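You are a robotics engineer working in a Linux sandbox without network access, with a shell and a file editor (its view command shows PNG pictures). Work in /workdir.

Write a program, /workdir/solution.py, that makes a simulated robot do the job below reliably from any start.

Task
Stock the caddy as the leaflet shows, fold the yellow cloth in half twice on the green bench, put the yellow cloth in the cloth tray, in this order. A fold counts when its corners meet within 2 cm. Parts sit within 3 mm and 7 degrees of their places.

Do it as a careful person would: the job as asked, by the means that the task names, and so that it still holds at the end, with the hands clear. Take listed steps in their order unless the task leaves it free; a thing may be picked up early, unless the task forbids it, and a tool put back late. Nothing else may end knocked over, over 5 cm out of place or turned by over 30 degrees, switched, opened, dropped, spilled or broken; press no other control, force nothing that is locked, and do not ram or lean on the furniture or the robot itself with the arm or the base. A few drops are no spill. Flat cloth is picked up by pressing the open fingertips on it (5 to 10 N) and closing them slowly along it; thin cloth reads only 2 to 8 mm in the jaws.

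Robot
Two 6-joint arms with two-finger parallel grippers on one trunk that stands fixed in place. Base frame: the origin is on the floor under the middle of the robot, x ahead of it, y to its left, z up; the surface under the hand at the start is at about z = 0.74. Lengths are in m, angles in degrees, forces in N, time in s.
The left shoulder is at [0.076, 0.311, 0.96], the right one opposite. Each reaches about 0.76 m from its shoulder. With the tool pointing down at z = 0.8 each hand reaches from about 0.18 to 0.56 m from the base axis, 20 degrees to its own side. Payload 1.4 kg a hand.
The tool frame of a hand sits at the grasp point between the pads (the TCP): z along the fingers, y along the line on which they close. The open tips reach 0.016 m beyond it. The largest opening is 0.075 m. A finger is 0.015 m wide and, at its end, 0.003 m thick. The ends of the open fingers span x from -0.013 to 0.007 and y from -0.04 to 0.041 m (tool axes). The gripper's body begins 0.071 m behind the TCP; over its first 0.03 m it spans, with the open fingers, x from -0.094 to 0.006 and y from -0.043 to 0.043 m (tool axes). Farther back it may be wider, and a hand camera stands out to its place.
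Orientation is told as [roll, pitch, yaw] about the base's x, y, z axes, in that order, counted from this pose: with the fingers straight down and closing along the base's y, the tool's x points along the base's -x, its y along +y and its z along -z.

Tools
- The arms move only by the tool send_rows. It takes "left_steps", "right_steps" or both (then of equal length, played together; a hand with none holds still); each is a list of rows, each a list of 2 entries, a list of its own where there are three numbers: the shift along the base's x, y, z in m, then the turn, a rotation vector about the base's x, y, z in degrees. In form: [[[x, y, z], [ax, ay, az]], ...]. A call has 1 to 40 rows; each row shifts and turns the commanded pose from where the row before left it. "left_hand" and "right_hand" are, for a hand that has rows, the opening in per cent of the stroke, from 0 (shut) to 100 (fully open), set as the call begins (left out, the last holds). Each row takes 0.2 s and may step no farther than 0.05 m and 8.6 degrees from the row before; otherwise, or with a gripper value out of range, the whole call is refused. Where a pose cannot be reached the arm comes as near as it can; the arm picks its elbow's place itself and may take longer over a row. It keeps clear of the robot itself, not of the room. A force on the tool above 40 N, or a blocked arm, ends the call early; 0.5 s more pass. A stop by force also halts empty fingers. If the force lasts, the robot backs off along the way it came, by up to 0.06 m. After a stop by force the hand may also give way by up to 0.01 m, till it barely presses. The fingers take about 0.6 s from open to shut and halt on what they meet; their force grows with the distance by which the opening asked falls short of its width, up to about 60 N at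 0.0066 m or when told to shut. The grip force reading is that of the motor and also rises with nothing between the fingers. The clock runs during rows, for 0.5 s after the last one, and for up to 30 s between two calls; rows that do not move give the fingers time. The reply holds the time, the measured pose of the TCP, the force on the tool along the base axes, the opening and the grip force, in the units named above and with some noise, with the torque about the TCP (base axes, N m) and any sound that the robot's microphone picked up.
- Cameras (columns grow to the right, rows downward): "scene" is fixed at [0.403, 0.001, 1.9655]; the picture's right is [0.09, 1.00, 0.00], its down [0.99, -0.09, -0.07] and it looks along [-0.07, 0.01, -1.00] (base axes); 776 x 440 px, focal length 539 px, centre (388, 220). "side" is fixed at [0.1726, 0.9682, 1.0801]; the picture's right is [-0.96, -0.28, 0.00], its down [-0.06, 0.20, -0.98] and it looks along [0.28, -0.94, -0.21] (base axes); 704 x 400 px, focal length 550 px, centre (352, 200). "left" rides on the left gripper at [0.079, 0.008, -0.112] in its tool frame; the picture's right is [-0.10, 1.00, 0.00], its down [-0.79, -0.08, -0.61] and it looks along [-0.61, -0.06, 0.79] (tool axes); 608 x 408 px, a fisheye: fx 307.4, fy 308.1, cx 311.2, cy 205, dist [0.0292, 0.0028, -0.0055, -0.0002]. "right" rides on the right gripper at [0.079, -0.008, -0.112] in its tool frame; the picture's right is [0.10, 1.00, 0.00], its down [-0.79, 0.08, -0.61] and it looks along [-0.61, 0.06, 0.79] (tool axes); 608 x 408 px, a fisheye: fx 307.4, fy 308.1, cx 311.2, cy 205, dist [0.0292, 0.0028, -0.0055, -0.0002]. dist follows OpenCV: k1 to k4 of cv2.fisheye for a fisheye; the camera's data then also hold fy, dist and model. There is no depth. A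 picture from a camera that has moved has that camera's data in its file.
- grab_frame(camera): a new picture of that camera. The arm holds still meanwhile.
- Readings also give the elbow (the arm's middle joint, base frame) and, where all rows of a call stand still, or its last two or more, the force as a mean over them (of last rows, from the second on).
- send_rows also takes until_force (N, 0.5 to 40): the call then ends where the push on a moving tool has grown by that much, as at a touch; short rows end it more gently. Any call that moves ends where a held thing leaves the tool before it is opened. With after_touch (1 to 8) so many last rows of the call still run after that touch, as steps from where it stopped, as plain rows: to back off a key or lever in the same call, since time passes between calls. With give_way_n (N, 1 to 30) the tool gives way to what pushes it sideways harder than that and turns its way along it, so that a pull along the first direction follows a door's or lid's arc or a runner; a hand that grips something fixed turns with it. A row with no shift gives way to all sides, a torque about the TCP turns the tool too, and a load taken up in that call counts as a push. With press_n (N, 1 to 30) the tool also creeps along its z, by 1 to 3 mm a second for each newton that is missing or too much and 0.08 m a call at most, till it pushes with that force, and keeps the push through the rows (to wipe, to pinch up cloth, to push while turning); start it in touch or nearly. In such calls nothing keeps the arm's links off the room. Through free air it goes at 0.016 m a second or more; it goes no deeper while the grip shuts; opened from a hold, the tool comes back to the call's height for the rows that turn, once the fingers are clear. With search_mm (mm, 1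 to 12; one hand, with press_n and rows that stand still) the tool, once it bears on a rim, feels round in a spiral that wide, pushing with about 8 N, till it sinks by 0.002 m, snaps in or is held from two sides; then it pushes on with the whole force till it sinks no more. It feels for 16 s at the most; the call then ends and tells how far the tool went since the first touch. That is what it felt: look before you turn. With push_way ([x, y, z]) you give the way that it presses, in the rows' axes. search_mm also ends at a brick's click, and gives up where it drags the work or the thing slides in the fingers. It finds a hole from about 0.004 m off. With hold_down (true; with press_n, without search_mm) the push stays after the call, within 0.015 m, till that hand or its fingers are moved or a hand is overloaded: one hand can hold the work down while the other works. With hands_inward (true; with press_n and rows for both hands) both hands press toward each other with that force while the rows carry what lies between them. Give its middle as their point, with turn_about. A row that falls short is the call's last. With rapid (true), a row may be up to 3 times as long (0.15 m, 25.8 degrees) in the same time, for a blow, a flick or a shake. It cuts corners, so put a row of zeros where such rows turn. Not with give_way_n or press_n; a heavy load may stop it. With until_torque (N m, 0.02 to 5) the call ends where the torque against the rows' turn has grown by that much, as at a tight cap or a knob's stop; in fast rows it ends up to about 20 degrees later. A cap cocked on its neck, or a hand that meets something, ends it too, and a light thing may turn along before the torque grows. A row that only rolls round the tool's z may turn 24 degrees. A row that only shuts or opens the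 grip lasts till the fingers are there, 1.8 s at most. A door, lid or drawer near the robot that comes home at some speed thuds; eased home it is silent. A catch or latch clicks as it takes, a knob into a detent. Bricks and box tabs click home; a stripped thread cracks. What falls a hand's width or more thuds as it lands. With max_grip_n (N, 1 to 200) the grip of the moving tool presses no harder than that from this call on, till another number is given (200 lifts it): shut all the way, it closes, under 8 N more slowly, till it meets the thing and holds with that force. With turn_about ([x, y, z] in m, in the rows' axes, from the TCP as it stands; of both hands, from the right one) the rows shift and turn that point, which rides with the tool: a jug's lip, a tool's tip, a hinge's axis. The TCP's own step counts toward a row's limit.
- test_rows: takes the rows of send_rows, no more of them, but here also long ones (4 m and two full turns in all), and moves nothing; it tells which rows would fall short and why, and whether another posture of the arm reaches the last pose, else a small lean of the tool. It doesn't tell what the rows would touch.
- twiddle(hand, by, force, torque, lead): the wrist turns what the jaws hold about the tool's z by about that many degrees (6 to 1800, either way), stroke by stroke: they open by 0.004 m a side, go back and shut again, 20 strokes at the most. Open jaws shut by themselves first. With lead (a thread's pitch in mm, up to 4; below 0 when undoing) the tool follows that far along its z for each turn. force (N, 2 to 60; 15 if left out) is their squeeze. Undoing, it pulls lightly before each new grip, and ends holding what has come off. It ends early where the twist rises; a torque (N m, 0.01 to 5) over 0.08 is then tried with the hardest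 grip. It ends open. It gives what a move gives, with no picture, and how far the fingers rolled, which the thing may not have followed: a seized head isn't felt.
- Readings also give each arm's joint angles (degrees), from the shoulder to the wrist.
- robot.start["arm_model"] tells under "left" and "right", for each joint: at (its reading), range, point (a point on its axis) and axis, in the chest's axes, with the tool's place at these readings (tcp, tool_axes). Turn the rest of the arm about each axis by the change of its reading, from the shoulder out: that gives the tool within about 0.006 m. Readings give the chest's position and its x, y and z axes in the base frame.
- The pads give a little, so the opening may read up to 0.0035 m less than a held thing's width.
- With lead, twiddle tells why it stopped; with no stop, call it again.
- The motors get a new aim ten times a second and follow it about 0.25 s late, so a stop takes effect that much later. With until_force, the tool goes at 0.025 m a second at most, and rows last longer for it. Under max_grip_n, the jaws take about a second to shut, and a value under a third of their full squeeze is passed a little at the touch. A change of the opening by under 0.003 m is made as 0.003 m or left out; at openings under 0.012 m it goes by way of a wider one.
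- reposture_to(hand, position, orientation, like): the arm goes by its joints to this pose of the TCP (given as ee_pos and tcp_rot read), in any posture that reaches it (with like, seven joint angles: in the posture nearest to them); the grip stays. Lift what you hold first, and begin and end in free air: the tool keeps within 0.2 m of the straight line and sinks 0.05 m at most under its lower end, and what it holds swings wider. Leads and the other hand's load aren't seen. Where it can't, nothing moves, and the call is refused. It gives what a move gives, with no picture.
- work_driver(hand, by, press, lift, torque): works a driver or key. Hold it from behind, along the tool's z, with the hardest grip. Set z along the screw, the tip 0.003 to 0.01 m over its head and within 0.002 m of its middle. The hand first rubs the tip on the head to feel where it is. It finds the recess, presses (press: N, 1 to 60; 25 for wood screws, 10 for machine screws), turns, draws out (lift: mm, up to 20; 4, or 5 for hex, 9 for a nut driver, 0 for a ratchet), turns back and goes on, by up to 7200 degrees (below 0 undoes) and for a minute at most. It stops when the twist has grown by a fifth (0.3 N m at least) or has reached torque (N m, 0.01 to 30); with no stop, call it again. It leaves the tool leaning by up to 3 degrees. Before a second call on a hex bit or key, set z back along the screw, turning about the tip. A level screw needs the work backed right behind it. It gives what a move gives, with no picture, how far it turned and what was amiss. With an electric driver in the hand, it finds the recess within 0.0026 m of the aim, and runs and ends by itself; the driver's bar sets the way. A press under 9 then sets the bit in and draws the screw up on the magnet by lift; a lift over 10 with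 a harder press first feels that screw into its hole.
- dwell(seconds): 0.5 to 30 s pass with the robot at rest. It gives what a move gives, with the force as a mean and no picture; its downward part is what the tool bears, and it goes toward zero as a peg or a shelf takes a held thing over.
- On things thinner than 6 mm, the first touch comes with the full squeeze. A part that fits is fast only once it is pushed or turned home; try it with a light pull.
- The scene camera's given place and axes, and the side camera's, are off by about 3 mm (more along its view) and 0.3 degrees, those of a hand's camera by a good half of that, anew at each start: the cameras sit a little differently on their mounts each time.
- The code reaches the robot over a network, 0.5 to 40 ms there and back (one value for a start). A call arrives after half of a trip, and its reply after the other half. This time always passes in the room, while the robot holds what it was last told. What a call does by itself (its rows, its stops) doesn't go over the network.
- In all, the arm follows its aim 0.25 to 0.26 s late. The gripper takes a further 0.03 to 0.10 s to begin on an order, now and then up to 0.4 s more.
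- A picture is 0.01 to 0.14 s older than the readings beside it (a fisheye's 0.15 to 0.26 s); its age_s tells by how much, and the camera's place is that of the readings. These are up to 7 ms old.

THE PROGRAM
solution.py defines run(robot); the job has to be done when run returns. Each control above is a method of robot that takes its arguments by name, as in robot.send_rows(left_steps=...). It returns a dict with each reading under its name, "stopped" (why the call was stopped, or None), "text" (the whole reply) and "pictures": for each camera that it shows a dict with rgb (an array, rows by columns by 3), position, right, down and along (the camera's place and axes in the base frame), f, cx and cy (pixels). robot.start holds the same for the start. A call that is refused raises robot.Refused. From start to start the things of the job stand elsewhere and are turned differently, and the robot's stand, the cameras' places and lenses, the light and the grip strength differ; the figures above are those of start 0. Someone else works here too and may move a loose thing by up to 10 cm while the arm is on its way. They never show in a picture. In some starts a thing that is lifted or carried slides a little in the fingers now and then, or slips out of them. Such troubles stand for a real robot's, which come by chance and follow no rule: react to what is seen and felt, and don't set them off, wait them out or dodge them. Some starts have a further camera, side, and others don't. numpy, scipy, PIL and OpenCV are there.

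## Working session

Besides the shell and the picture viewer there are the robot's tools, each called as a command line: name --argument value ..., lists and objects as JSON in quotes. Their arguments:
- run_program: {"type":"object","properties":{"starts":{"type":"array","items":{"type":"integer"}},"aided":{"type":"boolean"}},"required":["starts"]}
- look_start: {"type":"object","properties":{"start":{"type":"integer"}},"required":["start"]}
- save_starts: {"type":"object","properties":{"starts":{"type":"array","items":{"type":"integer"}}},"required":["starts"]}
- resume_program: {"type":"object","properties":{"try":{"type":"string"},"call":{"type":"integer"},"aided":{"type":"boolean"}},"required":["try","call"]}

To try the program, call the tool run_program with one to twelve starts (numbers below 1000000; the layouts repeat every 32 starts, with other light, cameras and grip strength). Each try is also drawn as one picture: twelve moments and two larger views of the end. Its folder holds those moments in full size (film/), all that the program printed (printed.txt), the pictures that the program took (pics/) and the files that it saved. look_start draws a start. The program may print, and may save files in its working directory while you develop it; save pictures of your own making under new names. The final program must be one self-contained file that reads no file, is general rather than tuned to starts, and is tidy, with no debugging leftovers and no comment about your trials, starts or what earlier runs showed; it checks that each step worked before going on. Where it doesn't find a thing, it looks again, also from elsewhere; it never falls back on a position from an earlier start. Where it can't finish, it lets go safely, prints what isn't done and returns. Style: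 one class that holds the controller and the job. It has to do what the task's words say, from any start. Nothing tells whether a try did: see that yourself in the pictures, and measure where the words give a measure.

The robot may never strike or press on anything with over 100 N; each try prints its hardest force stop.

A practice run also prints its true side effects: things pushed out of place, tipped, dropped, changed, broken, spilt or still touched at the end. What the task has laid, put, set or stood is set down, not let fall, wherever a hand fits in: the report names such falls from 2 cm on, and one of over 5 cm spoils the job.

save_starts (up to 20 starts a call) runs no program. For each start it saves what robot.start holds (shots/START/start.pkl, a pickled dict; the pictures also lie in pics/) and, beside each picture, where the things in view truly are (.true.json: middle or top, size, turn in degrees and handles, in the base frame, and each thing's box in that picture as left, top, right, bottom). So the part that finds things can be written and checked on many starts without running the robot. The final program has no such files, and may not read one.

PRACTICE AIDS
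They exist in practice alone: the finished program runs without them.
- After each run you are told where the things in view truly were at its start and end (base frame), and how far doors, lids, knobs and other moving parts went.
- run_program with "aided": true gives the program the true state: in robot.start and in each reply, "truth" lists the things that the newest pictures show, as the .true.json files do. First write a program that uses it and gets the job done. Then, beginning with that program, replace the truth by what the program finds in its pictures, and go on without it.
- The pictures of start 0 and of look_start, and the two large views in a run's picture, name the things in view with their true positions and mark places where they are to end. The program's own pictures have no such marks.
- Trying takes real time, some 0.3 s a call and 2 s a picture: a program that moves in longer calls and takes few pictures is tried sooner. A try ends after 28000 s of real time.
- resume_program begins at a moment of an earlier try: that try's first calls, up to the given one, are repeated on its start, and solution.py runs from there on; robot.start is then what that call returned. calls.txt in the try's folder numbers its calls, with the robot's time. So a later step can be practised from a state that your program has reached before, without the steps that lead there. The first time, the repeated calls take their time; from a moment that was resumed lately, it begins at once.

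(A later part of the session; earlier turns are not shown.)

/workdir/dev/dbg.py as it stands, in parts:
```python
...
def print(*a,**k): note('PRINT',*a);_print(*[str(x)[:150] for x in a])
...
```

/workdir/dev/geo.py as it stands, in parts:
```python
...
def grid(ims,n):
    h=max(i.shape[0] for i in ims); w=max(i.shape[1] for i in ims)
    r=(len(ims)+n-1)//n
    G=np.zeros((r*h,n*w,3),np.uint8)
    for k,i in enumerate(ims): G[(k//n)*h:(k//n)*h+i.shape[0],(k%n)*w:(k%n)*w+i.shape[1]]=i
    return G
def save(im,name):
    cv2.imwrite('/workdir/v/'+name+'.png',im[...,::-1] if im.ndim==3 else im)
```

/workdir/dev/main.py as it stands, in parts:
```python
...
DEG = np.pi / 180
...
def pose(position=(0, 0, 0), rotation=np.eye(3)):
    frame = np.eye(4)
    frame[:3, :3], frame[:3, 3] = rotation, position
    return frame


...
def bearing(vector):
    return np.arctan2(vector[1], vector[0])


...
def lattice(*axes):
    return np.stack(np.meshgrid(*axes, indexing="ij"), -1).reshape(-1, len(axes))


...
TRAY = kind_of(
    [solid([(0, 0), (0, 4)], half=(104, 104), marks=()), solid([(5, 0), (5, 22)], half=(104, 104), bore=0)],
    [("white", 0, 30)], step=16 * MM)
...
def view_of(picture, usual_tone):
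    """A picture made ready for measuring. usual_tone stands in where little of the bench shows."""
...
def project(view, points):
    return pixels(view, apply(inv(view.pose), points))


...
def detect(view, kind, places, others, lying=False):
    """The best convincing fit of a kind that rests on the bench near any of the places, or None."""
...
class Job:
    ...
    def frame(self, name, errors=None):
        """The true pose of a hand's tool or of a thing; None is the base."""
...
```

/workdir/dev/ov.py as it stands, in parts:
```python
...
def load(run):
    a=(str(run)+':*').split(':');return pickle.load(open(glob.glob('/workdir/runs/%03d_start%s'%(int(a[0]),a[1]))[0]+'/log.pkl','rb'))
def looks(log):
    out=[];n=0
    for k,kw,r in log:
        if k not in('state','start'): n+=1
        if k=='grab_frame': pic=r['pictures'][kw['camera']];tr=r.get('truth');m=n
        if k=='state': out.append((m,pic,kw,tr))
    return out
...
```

View /workdir/v/a.png

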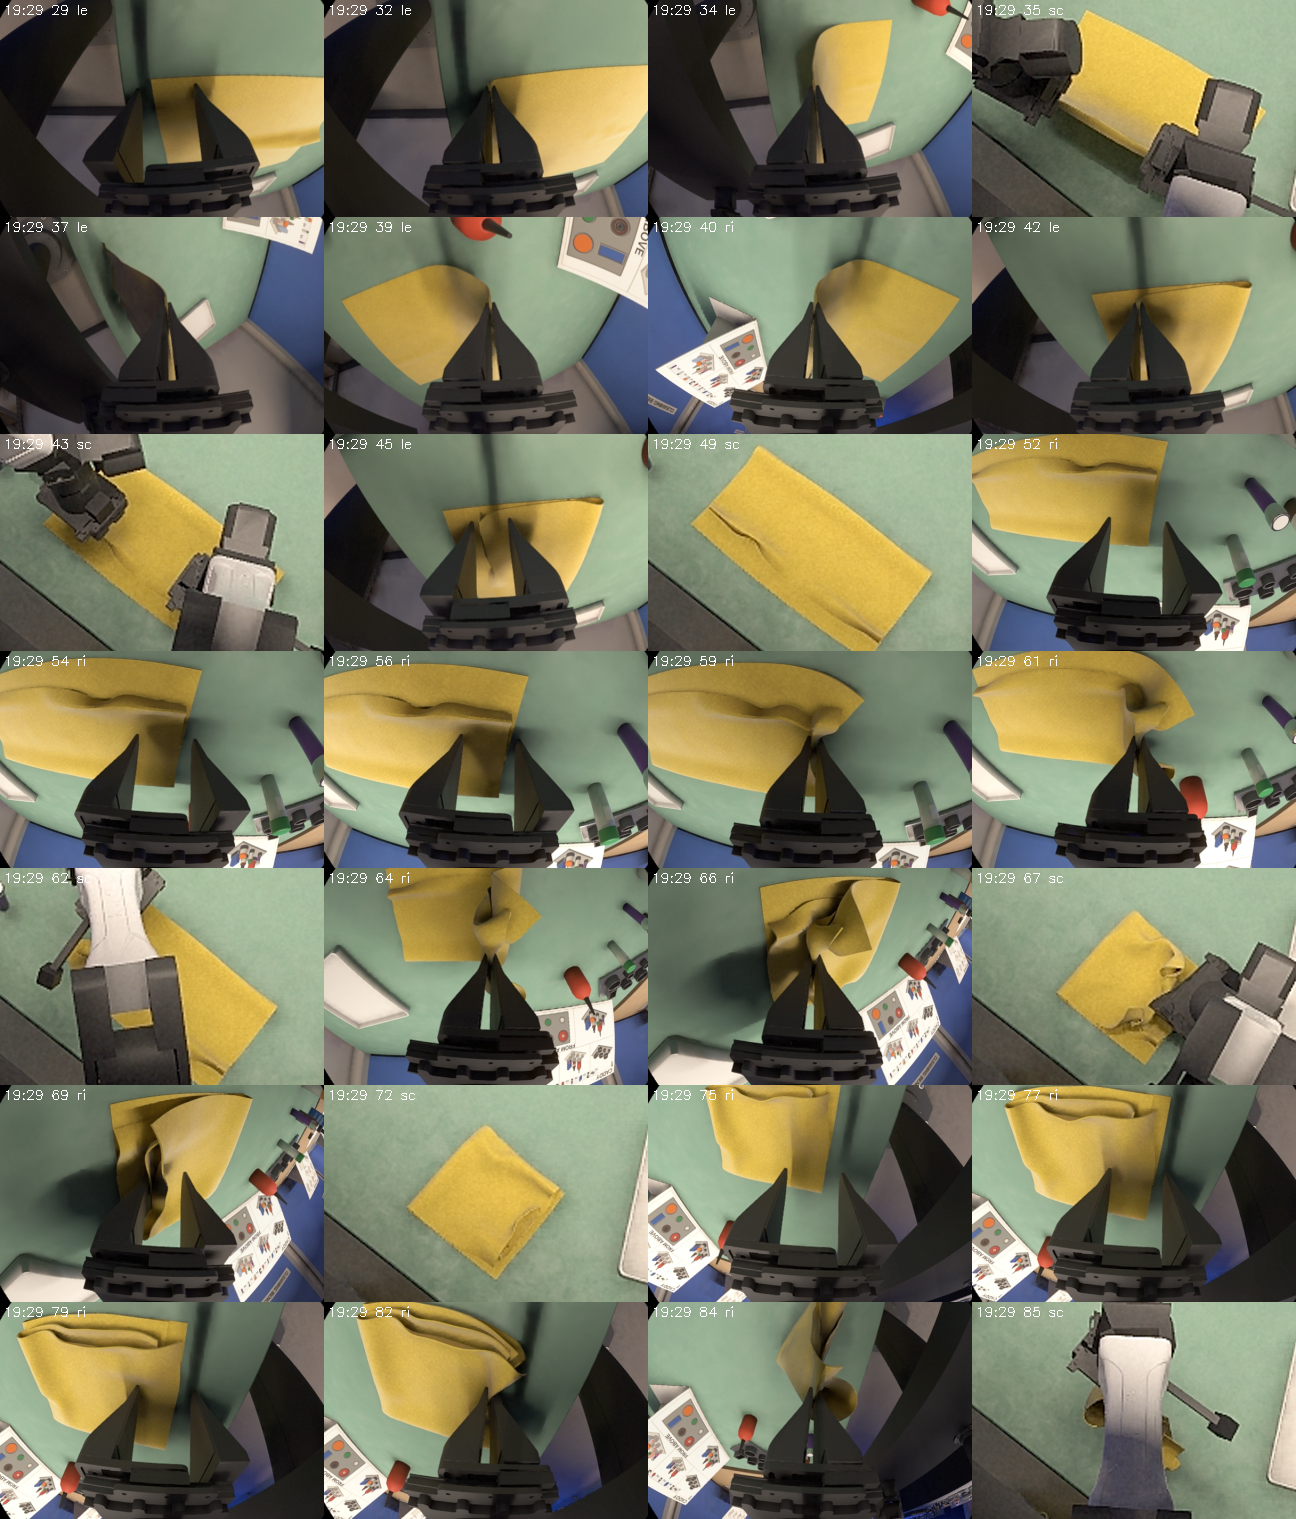

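```bash
cd /workdir; for s in 51 61 58 10 19 35 42; do echo == $s; grep -E "PRINT \{|CLOTH (pressed|pinched|apex|laid|opened|FOLD|TRAY|lifted)|PINCH|PLAN" runs/019_start$s/log.txt | sed 's/CLOTH //; s/, /,/g; s/ open .*//' | cut -c1-130; done
```

```text
== 51
PRINT {'p': (0.022,0.022,0.025),'gap': 0.01}
[19 43] PLAN1 1.6366270265169125 [340. -20. 740.] [np.float64(11.0),np.float64(11.0)]
[29 59] pressed [[424,150,741],[472,-142,741],[760,-81,741],[718,183,741]] top 0.765
[31 64] PINCH left soft 12.6 firm 2.5 [ 0.9  0.7 10.8] right soft 14.7 firm 0.0 [-2.3 -2.   8.4]
[32 64] pinched [[427,150,741],[486,-131,751],[751,-100,741],[710,191,741]] top 0.755
[35 67] lifted [[456,153,884],[501,-136,898],[702,-110,741],[651,183,741]] top 0.898
[40 78] apex [[519,126,865],[518,-167,881],[352,-190,741],[335,107,742]] top 0.881
[43 84] laid [[367,104,749],[382,-177,756],[352,-191,741],[323,102,742]] top 0.756
[45 85] opened [[356,101,752],[370,-184,751],[348,-193,741],[324,104,742]] top 0.756
[49 97] FOLD1 [[356,101,752],[370,-184,751],[348,-193,741],[324,104,742]] top 0.756
[49 97] PLAN2 0.650084646719367 right 2 10
[56 109] pressed [[356,100,753],[370,-184,751],[348,-193,741],[324,104,742]] top 0.756
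[58 114] PINCH right soft 19.7 firm 3.4 [ 2.7  3.4 10.7]
[59 114] pinched [[356,98,757],[364,-163,751],[348,-182,741],[331,114,743]] top 0.758
[62 116] lifted [[356,47,805],[365,-163,751],[349,-183,741],[332,69,805]] top 0.807
[64 120] apex [[363,-68,849],[365,-163,751],[349,-183,741],[337,-70,845]] top 0.861
[67 123] laid [[389,-177,756],[370,-174,751],[354,-194,741],[350,-174,760]] top 0.799
[69 125] opened [[393,-189,755],[371,-174,755],[355,-196,741],[349,-172,763]] top 0.789
[72 130] FOLD2 [[388,-196,741],[368,-177,749],[354,-195,741],[343,-176,742]] top 0.783
[79 139] pressed [[387,-198,741],[368,-177,750],[354,-195,741],[343,-176,743]] top 0.783
[81 144] PINCH right soft 2.9 firm 2.9 [-1.5 -1.5 10.8]
[82 144] pinched [[391,-186,742],[376,-186,753],[356,-202,746],[344,-190,744]] top 0.788
[85 148] lifted [[375,-150,930],[371,-188,750],[357,-207,741],[338,-169,741]] top 0.939
[89 157] laid [[571,-380,762],[372,-195,743],[358,-208,741],[354,-258,759]] top 0.779
[91 158] opened [[567,-380,745],[372,-196,743],[358,-208,741],[353,-257,758]] top 0.778
[94 165] TRAY [[567,-380,745],[372,-196,743],[358,-208,741],[353,-257,758]] top 0.778
== 61
PRINT {'p': (0.03,0.03,0.03)}
[19 37] PLAN1 1.2623511979673094 [310. -60. 740.] [np.float64(11.0),np.float64(11.0)]
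[29 52] pressed [[256,60,741],[303,-232,741],[592,-171,741],[551,93,741]] top 0.764
[31 58] PINCH left soft 2.2 firm 2.2 [-0.8  1.6 12.8] right soft 13.0 firm 6.8 [-2.1  0.3 11.5]
[32 58] pinched [[273,51,743],[316,-228,740],[571,-203,741],[537,94,741]] top 0.754
[35 62] lifted [[289,51,890],[327,-225,888],[502,-223,741],[482,73,741]] top 0.899
[40 71] apex [[491,79,860],[488,-197,854],[343,-232,741],[299,62,742]] top 0.865
[43 76] laid [[333,55,747],[370,-211,741],[336,-235,741],[284,56,742]] top 0.756
[45 77] opened [[320,62,747],[365,-216,743],[337,-236,741],[285,55,742]] top 0.755
[49 89] FOLD1 [[320,62,747],[365,-216,743],[337,-236,741],[285,55,742]] top 0.755
[49 89] PLAN2 0.3645047712720166 right 2 0
[56 99] pressed [[319,62,746],[365,-216,743],[337,-236,741],[285,55,742]] top 0.755
[58 105] PINCH right soft 22.3 firm 2.9 [-1.9 -3.  12. ]
[59 105] pinched [[324,49,749],[360,-197,742],[335,-220,741],[300,65,741]] top 0.76
[62 107] lifted [[329,10,799],[363,-195,742],[339,-219,741],[311,33,787]] top 0.812
[64 110] apex [[350,-98,842],[364,-196,742],[340,-220,741],[332,-74,836]] top 0.858
[67 114] laid [[369,-185,760],[365,-205,742],[344,-229,741],[354,-162,772]] top 0.783
[69 116] opened [[367,-192,765],[363,-208,742],[344,-231,741],[339,-205,766]] top 0.772
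[72 121] FOLD2 [[373,-210,762],[357,-210,743],[343,-230,741],[338,-206,765]] top 0.77
[79 129] pressed [[372,-213,757],[355,-211,743],[343,-230,741],[339,-204,767]] top 0.771
[81 133] PINCH right soft 22.0 firm 3.6 [ 0.   0.2 12.1]
[82 133] pinched [[381,-207,765],[368,-213,755],[360,-226,762],[353,-217,773]] top 0.773
[85 137] lifted [[368,-178,936],[356,-186,926],[343,-195,934],[340,-188,941]] top 0.941
[89 146] laid [[518,-428,774],[506,-436,764],[496,-448,772],[492,-445,778]] top 0.778
[91 148] opened [[521,-442,770],[509,-449,748],[494,-464,745],[491,-460,757]] top 0.775
[94 153] TRAY [[521,-443,770],[509,-449,748],[494,-464,745],[491,-460,757]] top 0.775
== 58
PRINT {'apex': 0.12,'f': (5,5,5)}
[20 43] PLAN1 1.3033795675009108 [325. -60. 740.] [np.float64(11.0),np.float64(11.0)]
[30 58] pressed [[318,48,741],[367,-244,741],[655,-180,741],[612,83,741]] top 0.765
[32 65] PINCH left soft 5.8 firm 2.2 [0.1 1.5 9.4] right soft 2.7 firm 2.2 [0.4 1.  8.1]
[33 65] pinched [[338,49,742],[385,-239,741],[645,-196,741],[598,95,741]] top 0.755
[36 68] lifted [[348,50,883],[390,-246,889],[556,-226,741],[524,70,741]] top 0.903
[41 77] apex [[493,90,847],[490,-210,851],[311,-211,741],[309,87,742]] top 0.865
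[44 82] laid [[344,82,744],[351,-203,748],[310,-212,741],[301,86,742]] top 0.762
[46 83] opened [[353,83,742],[339,-203,742],[309,-211,741],[312,89,742]] top 0.758
[50 95] FOLD1 [[350,83,743],[339,-203,742],[309,-211,741],[311,89,742]] top 0.758
[50 95] PLAN2 0.6549205803988501 right 2 10
[57 106] pressed [[346,83,744],[339,-203,742],[309,-211,741],[311,89,742]] top 0.758
[59 112] PINCH right soft 6.1 firm 4.4 [-0.1  0.3  7.6]
[60 112] pinched [[329,77,751],[335,-193,742],[305,-199,741],[323,97,741]] top 0.758
[63 114] lifted [[326,41,817],[335,-187,742],[305,-193,741],[331,70,802]] top 0.817
[65 118] apex [[319,-71,874],[335,-187,742],[305,-193,741],[321,-41,863]] top 0.882
[68 121] laid [[328,-165,776],[334,-188,743],[304,-193,741],[313,-135,772]] top 0.782
[70 122] opened [[320,-171,770],[333,-189,743],[302,-194,741],[304,-150,778]] top 0.789
[73 128] FOLD2 [[327,-183,772],[333,-189,743],[302,-194,741],[308,-147,782]] top 0.782
[80 136] pressed [[348,-186,766],[334,-189,742],[302,-194,741],[320,-152,780]] top 0.78
[82 142] PINCH right soft 14.3 firm 2.7 [-0.2  0.8  7.3]
[83 142] pinched [[354,-180,767],[357,-187,745],[325,-197,760],[327,-167,784]] top 0.784
[86 146] lifted [[356,-154,932],[349,-169,923],[328,-197,892],[308,-136,919]] top 0.932
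[90 154] laid [[398,-438,782],[397,-456,765],[365,-467,745],[341,-428,773]] top 0.782
[92 155] opened [[382,-448,777],[390,-465,752],[365,-467,745],[342,-435,766]] top 0.782
[95 160] TRAY [[384,-461,769],[390,-466,745],[365,-467,745],[341,-437,763]] top 0.781
== 10
PRINT {'p': (0.05,0.05,0.05)}
[19 44] PLAN1 1.565937316192566 [355. -60. 740.] [np.float64(11.0),np.float64(11.0)]
[29 60] pressed [[459,70,741],[451,-226,741],[744,-221,741],[754,46,741]] top 0.765
[31 68] PINCH left soft 11.2 firm 2.8 [-0.1  0.5  9.7] right soft 13.6 firm 5.3 [-1.6 -0.5 11.5]
[32 68] pinched [[479,65,741],[479,-217,740],[736,-228,741],[741,65,741]] top 0.759
[35 71] lifted [[486,66,885],[473,-224,878],[640,-245,741],[657,52,741]] top 0.899
[40 82] apex [[514,88,837],[517,-197,826],[386,-221,741],[306,55,717]] top 0.852
[43 87] laid [[374,53,745],[410,-194,741],[386,-222,741],[308,55,715]] top 0.77
[45 88] opened [[371,53,743],[408,-196,742],[386,-221,741],[307,55,715]] top 0.77
[49 100] FOLD1 [[371,53,743],[407,-196,742],[386,-221,741],[307,55,715]] top 0.769
[49 100] PLAN2 0.5217346291820436 right 2 10
[56 111] pressed [[355,47,754],[407,-197,742],[386,-221,741],[307,54,713]] top 0.77
[58 118] PINCH right soft 11.9 firm 4.6 [ 0.2 -0.4  8.7]
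[59 118] pinched [[370,45,770],[397,-182,742],[371,-207,741],[315,75,726]] top 0.77
[62 121] lifted [[370,11,823],[397,-170,744],[363,-201,741],[352,49,773]] top 0.823
[64 124] apex [[385,-102,866],[397,-170,744],[363,-201,741],[343,-58,825]] top 0.866
[67 128] laid [[384,-168,777],[401,-172,742],[365,-206,741],[325,-136,791]] top 0.8
[69 129] opened [[381,-176,774],[400,-177,742],[365,-210,741],[315,-166,782]] top 0.807
[72 134] FOLD2 [[376,-194,760],[399,-177,742],[365,-210,741],[305,-168,773]] top 0.783
[79 144] pressed [[385,-193,756],[400,-177,742],[364,-210,741],[315,-176,769]] top 0.783
[81 151] PINCH right soft 12.9 firm 5.3 [-3.2 -1.7 10. ]
[82 151] pinched [[393,-188,756],[410,-184,742],[390,-218,748],[335,-200,773]] top 0.784
[85 155] lifted [[392,-166,909],[403,-178,888],[384,-195,900],[336,-140,903]] top 0.911
[89 163] laid [[544,-445,767],[561,-449,747],[530,-469,748],[479,-463,767]] top 0.79
[91 165] opened [[548,-449,766],[562,-446,747],[527,-471,745],[479,-463,763]] top 0.789
[94 170] TRAY [[548,-452,767],[561,-447,747],[526,-471,745],[476,-463,761]] top 0.789
== 19
PRINT {'p': (0.03,0.03,0.03),'side': 1,'off': (0,0.065,0.05)}
[19 43] PLAN1 1.6135975008893568 [340. -20. 740.] [np.float64(11.0),np.float64(11.0)]
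[29 58] pressed [[423,150,741],[471,-142,741],[760,-81,741],[718,183,741]] top 0.765
[31 64] PINCH left soft 15.3 firm 1.4 [-1.4  1.5  9.5] right soft 2.4 firm 1.5 [-1.5 -0.8  8.5]
[32 64] pinched [[434,137,744],[484,-136,746],[744,-109,741],[712,186,741]] top 0.752
[35 67] lifted [[454,142,890],[494,-138,889],[675,-121,741],[641,175,741]] top 0.899
[40 78] apex [[514,115,863],[516,-168,865],[312,-183,727],[318,111,698]] top 0.871
[43 83] laid [[362,100,749],[362,-176,753],[319,-186,698],[320,111,697]] top 0.761
[45 85] opened [[352,107,746],[351,-174,754],[319,-186,698],[320,110,697]] top 0.755
[49 96] FOLD1 [[352,107,746],[349,-176,749],[318,-186,698],[320,110,697]] top 0.755
[49 96] PLAN2 1.3780682498262595 right 2 20
[56 108] pressed [[352,106,747],[349,-176,749],[318,-186,698],[320,110,697]] top 0.755
[58 114] PINCH right soft 15.0 firm 3.4 [ 1.5  3.9 10. ]
[59 114] pinched [[362,110,764],[334,-156,746],[330,-161,681],[319,136,715]] top 0.764
[62 116] lifted [[363,64,817],[333,-155,746],[334,-159,681],[355,113,744]] top 0.817
[64 120] apex [[368,-44,864],[333,-155,746],[336,-157,682],[405,-24,788]] top 0.864
[67 123] laid [[368,-145,776],[331,-168,745],[337,-171,682],[409,-84,752]] top 0.782
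[69 124] opened [[368,-161,772],[331,-169,746],[336,-172,682],[410,-83,750]] top 0.774
[72 130] FOLD2 [[367,-176,751],[331,-169,746],[335,-172,682],[410,-83,750]] top 0.774
[79 139] pressed [[367,-176,751],[329,-170,746],[335,-172,682],[409,-82,751]] top 0.774
[81 145] PINCH right soft 12.6 firm 1.9 [ 0.9 -0.9  7.3]
[82 145] pinched [[357,-174,753],[337,-149,774],[310,-172,698],[404,-84,751]] top 0.774
[85 149] lifted [[456,-78,749],[351,-147,947],[344,-154,865],[353,-118,741]] top 0.947
[89 160] laid [[445,-235,794],[507,-248,756],[501,-311,750],[418,-311,741]] top 0.807
[91 161] opened [[446,-234,795],[503,-245,751],[500,-314,753],[418,-311,741]] top 0.802
[94 167] TRAY [[446,-234,794],[502,-245,748],[500,-313,753],[418,-311,741]] top 0.802
== 35
PRINT {'off': (0,0.03,0.03)}
[19 38] PLAN1 2.2958148477652363 [295.  20. 740.] [np.float64(11.0),np.float64(11.0)]
[28 49] pressed [[326,182,741],[322,-114,741],[617,-104,741],[622,163,741]] top 0.765
[30 56] PINCH left soft 2.6 firm 2.6 [-0.8 -0.5  9.9] right soft 2.6 firm 2.6 [-1.5 -2.2 12.2]
[31 56] pinched [[344,179,741],[343,-110,741],[605,-113,741],[607,180,741]] top 0.755
[34 59] lifted [[345,181,890],[361,-112,886],[530,-101,741],[513,196,741]] top 0.904
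[39 68] apex [[464,167,849],[485,-130,844],[289,-129,741],[285,168,742]] top 0.863
[42 73] laid [[323,164,749],[336,-116,744],[287,-129,741],[277,169,742]] top 0.763
[44 74] opened [[312,164,743],[344,-117,742],[298,-132,741],[275,167,742]] top 0.757
[47 82] FOLD1 [[312,164,743],[344,-117,743],[298,-132,741],[275,167,742]] top 0.757
[47 82] PLAN2 2.7966884969900345 left 0 10
[54 94] pressed [[312,164,743],[328,-122,742],[298,-133,741],[274,166,742]] top 0.757
[56 101] PINCH left soft 9.3 firm 2.9 [0.  0.7 9.1]
[57 101] pinched [[311,163,743],[324,-119,745],[302,-133,741],[274,164,742]] top 0.757
[60 103] lifted [[306,155,743],[319,-75,798],[294,-142,741],[270,156,742]] top 0.798
[62 107] apex [[305,156,743],[306,36,843],[294,-142,741],[270,156,742]] top 0.843
[65 110] laid [[303,162,741],[295,123,755],[291,-138,749],[269,156,742]] top 0.779
[67 112] opened [[302,166,741],[323,125,763],[291,-140,743],[270,158,742]] top 0.777
[70 118] FOLD2 [[302,166,741],[323,125,763],[291,-140,743],[269,158,742]] top 0.777
== 42
PRINT {'lean': (4,6,10),'side': 1}
[19 41] PLAN1 1.5794588430874859 [355. -60. 740.] [np.float64(11.0),np.float64(11.0)]
[29 57] pressed [[459,70,741],[449,-225,741],[744,-220,741],[754,46,741]] top 0.765
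[31 64] PINCH left soft 2.9 firm 2.2 [-1.3  0.4 10.2] right soft 5.9 firm 2.1 [-1.1 -0.9 11.2]
[32 64] pinched [[477,63,741],[465,-216,742],[730,-239,741],[745,55,741]] top 0.755
[35 68] lifted [[490,62,879],[480,-219,886],[657,-241,741],[673,56,741]] top 0.898
[40 79] apex [[523,87,845],[522,-195,850],[345,-209,741],[347,88,742]] top 0.862
[43 83] laid [[388,79,745],[383,-197,747],[341,-210,741],[345,88,742]] top 0.758
[45 84] opened [[383,79,743],[367,-199,750],[342,-211,741],[345,88,742]] top 0.758
[48 95] FOLD1 [[372,78,743],[367,-199,747],[342,-211,741],[345,88,742]] top 0.756
[48 95] PLAN2 0.6609682560665402 right 2 10
[55 106] pressed [[371,78,743],[367,-199,747],[342,-211,741],[345,88,742]] top 0.756
[57 114] PINCH right soft 12.0 firm 3.1 [-3.1 -4.1  8.7]
[58 114] pinched [[377,65,770],[366,-189,746],[341,-201,741],[375,62,779]] top 0.779
[61 116] lifted [[377,23,819],[367,-182,746],[343,-194,741],[371,10,819]] top 0.819
[63 119] apex [[370,-92,860],[367,-182,746],[343,-194,741],[363,-105,856]] top 0.869
[66 123] laid [[376,-179,768],[367,-189,743],[344,-200,741],[368,-188,756]] top 0.777
[68 124] opened [[370,-191,755],[367,-192,743],[344,-201,741],[357,-192,746]] top 0.769
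[71 130] FOLD2 [[366,-192,752],[365,-193,743],[343,-201,741],[351,-192,743]] top 0.767
[78 142] pressed [[366,-191,751],[366,-195,742],[345,-200,741],[350,-192,743]] top 0.766
[80 150] PINCH right soft 40.0 firm 2.5 [-3.9 -2.3 13.1]
[81 150] pinched [[341,-179,759],[345,-189,744],[332,-181,756],[344,-176,759]] top 0.771
[84 154] lifted [[374,-203,813],[377,-201,829],[386,-186,900],[378,-173,924]] top 0.934
[88 165] laid [[487,-373,750],[539,-420,745],[521,-419,758],[523,-392,777]] top 0.8
[90 167] opened [[487,-373,750],[539,-421,745],[520,-425,757],[522,-380,769]] top 0.801
[93 172] TRAY [[487,-373,749],[539,-421,745],[515,-424,756],[514,-376,759]] top 0.8
```

```bash
cd /workdir/dev; cat ov.py | head -60; cat geo.py | head -50; python - <<'E'
from ov import *
ims=[]
for run in ('19:7','19:3','19:26','19:39'):
    for k,kw,r in load(run):
        if k=='grab_frame' and kw['camera']=='scene':
            ims.append(cv2.resize(r['pictures']['scene']['rgb'],(640,363)));break
geo.save(geo.grid(ims,2),'a')
E
```

```text
from main import *;import geo,sys,glob,pickle
def load(run):
    a=(str(run)+':*').split(':');return pickle.load(open(glob.glob('/workdir/runs/%03d_start%s'%(int(a[0]),a[1]))[0]+'/log.pkl','rb'))
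def looks(log):
    out=[];n=0
    for k,kw,r in log:
        if k not in('state','start'): n+=1
        if k=='grab_frame': pic=r['pictures'][kw['camera']];tr=r.get('truth');m=n
        if k=='state': out.append((m,pic,kw,tr))
    return out
def draw(pic,st,k=1,dots=True,crop=None):
    v=view_of(pic,np.array([-.2,-.18,4.6],np.float32));v.pose=st['eye'];c=st['camera']
    if c in HANDS:
        own=hand_hulls(st['gap'][c]);mask_out(v,[apply(st['frames'][c],h) for h in own[:1]+own[3:]]+([] if st['leaflet'] is None else [st['leaflet']]))
    im=cv2.resize((255*(pic['rgb']/255.)**.8).astype(np.uint8),None,fx=k,fy=k,interpolation=cv2.INTER_CUBIC)
    if dots:
        m=cv2.resize(v.clear,None,fx=k,fy=k,interpolation=cv2.INTER_NEAREST);im[cv2.morphologyEx(m,cv2.MORPH_GRADIENT,np.ones((2,2)))>0]=(255,0,255)
        B={n:(KINDS[n],f) for n,f in st['frames'].items() if n in KINDS}
        for n,(kd,f) in B.items():
            for u in visible_edges(v,kd,f,[b for m,b in B.items() if m!=n])[1]: cv2.circle(im,tuple(np.round((u+.5)*k-.5).astype(int)),0 if k<2 else 1,(0,255,255) if n in st['seen'] else (255,80,80),-1)
    if crop: im=im[int(crop[1]*k):int(crop[3]*k),int(crop[0]*k):int(crop[2]*k)]
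    return im
if __name__=='__main__':
    L={m:(p,st) for m,p,st,tr in looks(load(sys.argv[1]))};ims=[];o=eval('dict(%s)'%(sys.argv[3] if len(sys.argv)>3 else ''));cols=o.pop('cols',2)
    for m in eval(sys.argv[2]):
        if m not in L: continue
        im=np.ascontiguousarray(draw(*L[m],**o));cv2.putText(im,str(m),(3,14),0,.5,(255,255,255),1);ims.append(im)
    g=geo.grid(ims,cols)
    if g.shape[1]>1300: g=cv2.resize(g,None,fx=1300/g.shape[1],fy=1300/g.shape[1],interpolation=cv2.INTER_AREA)
    geo.save(g,'a')
import numpy as np,cv2,json,pickle
def load(i): return pickle.load(open(f'/workdir/shots/{i}/start.pkl','rb'))
def truth(i,cam='scene'):
    out={}
    for c in ['left','right','side','scene']:
        try: t=json.load(open(f'/workdir/shots/{i}/pics/000_{c}.true.json'))
        except Exception: continue
        for th in t['things']:
            if th['name']=='cloth tray' and 'top' not in th: continue
            out[th['name']]=th
    return out
def proj(p,P):
    P=np.asarray(P,float); d=P-p['position']
    x=d@p['right'];y=d@p['down'];z=d@p['along']
    if p.get('model')=='fisheye':
        r=np.hypot(x,y); th=np.arctan2(r,z); k=p['dist']; t2=th*th
        td=th*(1+t2*(k[0]+t2*(k[1]+t2*(k[2]+t2*k[3]))))
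        s=td/np.maximum(r,1e-12)
        return np.stack([p['f']*x*s+p['cx'],p['fy']*y*s+p['cy']],-1)
    return np.stack([p['f']*x/z+p['cx'],p['f']*y/z+p['cy']],-1)
def ortho(p,c,yaw,w,h,res,z):
    a=np.radians(yaw); u=np.array([np.cos(a),np.sin(a)]); v=np.array([np.sin(a),-np.cos(a)])
    U,V=np.meshgrid((np.arange(int(w/res))+.5)*res-w/2,(np.arange(int(h/res))+.5)*res-h/2)
    P=np.stack([c[0]+U*u[0]+V*v[0],c[1]+U*u[1]+V*v[1],np.full_like(U,z)],-1)
    q=proj(p,P).astype(np.float32)
    return cv2.remap(p['rgb'],q[...,0],q[...,1],cv2.INTER_CUBIC)
def grid(ims,n):
    h=max(i.shape[0] for i in ims); w=max(i.shape[1] for i in ims)
    r=(len(ims)+n-1)//n
    G=np.zeros((r*h,n*w,3),np.uint8)
    for k,i in enumerate(ims): G[(k//n)*h:(k//n)*h+i.shape[0],(k%n)*w:(k%n)*w+i.shape[1]]=i
    return G
def save(im,name):
    cv2.imwrite('/workdir/v/'+name+'.png',im[...,::-1] if im.ndim==3 else im)
```

View /workdir/v/a.png

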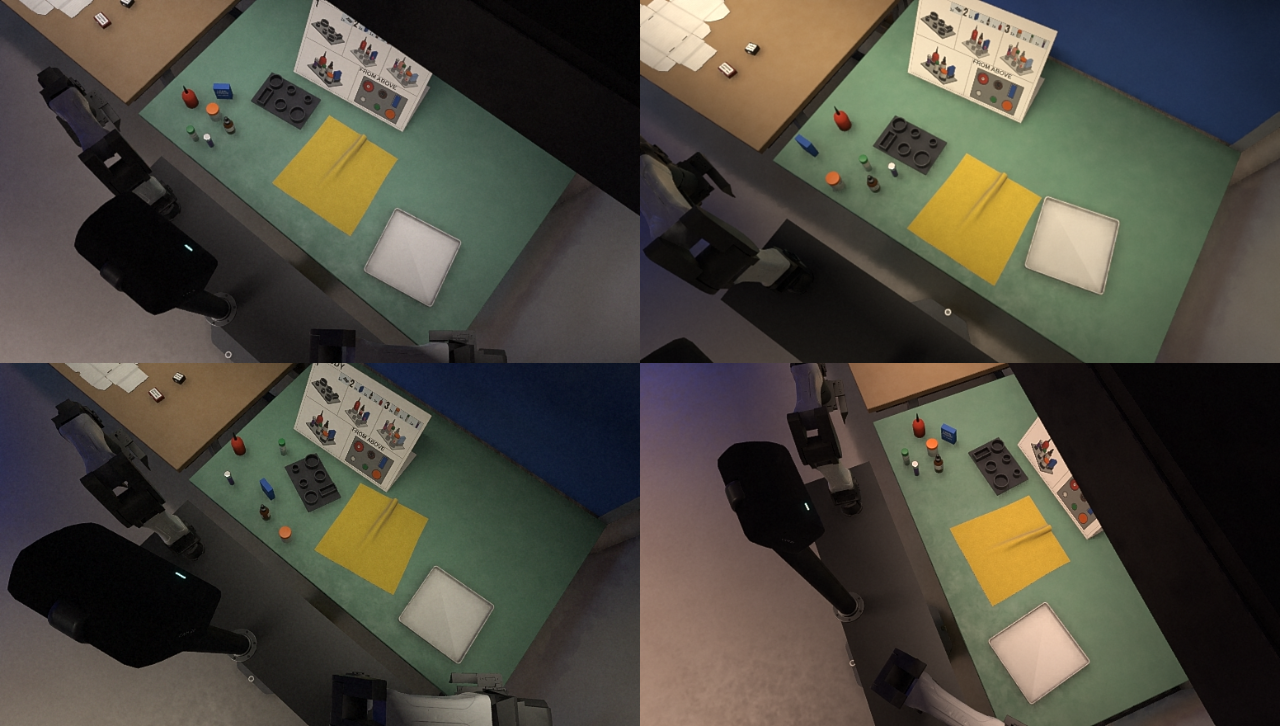

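```bash
cd /workdir/dev; cat t_det.py | head -40; python - <<'E'
from ov import *
import main
for run in ('19:7','19:3','19:26','19:39','19:29'):
    L=looks(load(run));m,pic,st,tr=L[0]
    v=view_of(pic,np.array([-.2,-.18,4.6],np.float32))
    t=[t for t in tr if t['name']=='cloth tray'][0];c=np.array(t.get('top',t.get('centre')))
    u=project(v,np.array([c[0],c[1],.745])).astype(int)
    print(run,c,v.tone,v.tones[u[1]-3:u[1]+3,u[0]-3:u[0]+3].mean((0,1)))
    places=lattice(np.arange(0.18,0.82,.008),np.arange(-.78,.75,.008))
    f=detect(v,TRAY,places,[]);print(None if f is None else (f.pose[:3,3],f.quality,f.edges))
E
```

```text
from main import *;import main,geo,time,sys
np.set_printoptions(precision=1,suppress=True,linewidth=220)
TN={'caddy':'caddy','tray':'cloth tray','tissue pack':'blue tissue pack','dropper bottle':'dropper bottle','air blower':'red air blower','finger cot jar':'finger cot jar','swab tube':'swab tube','inspection torch':'purple inspection torch'}
cam=sys.argv[1]
for i in eval(sys.argv[2]):
    s=geo.load(i);tr=geo.truth(i);t=time.time();v=view_of(s['pictures'][cam],np.array([-.2,-.18,4.5]))
    mask_out(v,[apply(read_tool(s,cam),h) for k,h in enumerate(hand_hulls(.075)) if k not in(1,2)] if cam!='scene' else [p for h in HANDS for p in arm_hulls(h,inverse(h,read_tool(s,h)),.075)])
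    others=[];out=''
    for n,k in KINDS.items():
        st=(8 if n in('caddy','tray') else 5)*MM
        pl=lattice(np.arange(.2,.78,st),np.arange(-.7,0,st) if n=='tray' else np.arange(-.1,.68,st))
        f=detect(v,k,pl,others);T=tr[TN[n]];c=T.get('centre',T.get('top'))
        if f is None: out+=' | %s %s'%(n[:3],('-' if sample(v.clear,project(v,np.array([c])))[0] else ' ')*18);continue
        others.append((k,f.pose));e=norm(f.pose[:2,3]-c[:2])/MM
        ye=0 if k.round else wrap(bearing(f.pose[:,0])-T['yaw']*DEG,{'caddy':360,'tray':90}.get(n,180)*DEG)/DEG
        out+=' | %s %3d%s%4d %.2f %.2f'%(n[:3],e,'!' if e>(20 if cam=='scene' else 40) or abs(ye)>10 else ' ',ye,f.edges,f.quality)
    print('%2d %.1f'%(i,time.time()-t),out,flush=True)
19:7 [ 0.421 -0.315  0.744] [-0.21150303 -0.1376071   4.617673  ] [0.25954905 0.10662375 0.6176722 ]
(array([ 0.41599873, -0.31368308,  0.73999334]), np.float64(0.7006763609125257), np.float64(0.7060081277472273))
19:3 [ 0.537 -0.242  0.744] [-0.18257189 -0.25541782  4.6864486 ] [0.26144218 0.11663549 0.59617156]
None
19:26 [ 0.424 -0.403  0.744] [-0.22386646 -0.21397734  4.4058113 ] [0.25810447 0.11265966 0.63739765]
None
19:39 [ 0.421 -0.315  0.744] [-0.11479712 -0.23571801  4.7395716 ] [0.26563874 0.11519143 0.54817086]
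None
19:29 [ 0.536 -0.376  0.744] [-0.15656519 -0.21838522  4.900085  ] [0.21739674 0.12506802 0.5425223 ]
(array([ 0.53240018, -0.382923  ,  0.74001168]), np.float64(0.6917471133639825), np.float64(0.6956981257594733))
```

```bash
cd /workdir/dev; python - <<'E'
from ov import *
import main
np.set_printoptions(precision=3,suppress=True)
reg=main.register
def r2(view,kind,frame,cov,others):
    f=reg(view,kind,frame,cov,others);print('   try',frame[:2,3],round(bearing(frame[:,0])/DEG),None if f is None else (round(f.edges,2),round(f.quality,2),round(f.share,2)));return f
main.register=r2
for run in ('19:3','19:26','19:39'):
    L=looks(load(run));m,pic,st,tr=L[0]
    v=view_of(pic,np.array([-.2,-.18,4.6],np.float32))
    t=[t for t in tr if t['name']=='cloth tray'][0];c=np.array(t.get('top',t.get('centre')))
    print(run,c,t['yaw'])
    places=lattice(np.arange(0.18,0.82,.008),np.arange(-.78,.75,.008))
    f=detect(v,TRAY,places,[]);print(None if f is None else (f.pose[:3,3],f.quality,f.edges))
E
```

```text
19:3 [ 0.537 -0.242  0.744] 102.0
   try [ 0.548 -0.244] 82 (np.float64(0.26), np.float64(0.24), np.float64(1.0))
   try [ 0.604 -0.236] 23 (np.float64(0.24), np.float64(0.21), np.float64(1.0))
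   try [ 0.572 -0.292] 0 (np.float64(0.18), np.float64(0.16), np.float64(1.0))
   try [ 0.572 -0.196] 75 (np.float64(0.19), np.float64(0.17), np.float64(1.0))
   try [ 0.54  -0.332] 0 (np.float64(0.18), np.float64(0.14), np.float64(1.0))
   try [ 0.5   -0.268] 45 (np.float64(0.15), np.float64(0.13), np.float64(1.0))
None
19:26 [ 0.424 -0.403  0.744] 93.0
   try [ 0.436 -0.396] 75 (np.float64(0.41), np.float64(0.39), np.float64(1.0))
   try [ 0.492 -0.42 ] 45 (np.float64(0.15), np.float64(0.13), np.float64(1.0))
   try [ 0.444 -0.452] 7 (np.float64(0.31), np.float64(0.27), np.float64(1.0))
   try [ 0.468 -0.356] 75 (np.float64(0.21), np.float64(0.18), np.float64(1.0))
   try [ 0.42  -0.332] 82 (np.float64(0.33), np.float64(0.27), np.float64(1.0))
   try [ 0.388 -0.372] 38 (np.float64(0.21), np.float64(0.18), np.float64(1.0))
None
19:39 [ 0.421 -0.315  0.744] 101.0
   try [ 0.428 -0.316] 82 (np.float64(0.35), np.float64(0.33), np.float64(1.0))
   try [ 0.468 -0.284] 60 (np.float64(0.14), np.float64(0.12), np.float64(1.0))
   try [ 0.452 -0.364] 0 (np.float64(0.26), np.float64(0.24), np.float64(1.0))
   try [ 0.492 -0.332] 45 (np.float64(0.13), np.float64(0.11), np.float64(1.0))
   try [ 0.42 -0.26] 82 (np.float64(0.17), np.float64(0.15), np.float64(1.0))
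   try [ 0.42  -0.404] 0 (np.float64(0.22), np.float64(0.18), np.float64(0.94))
None
```

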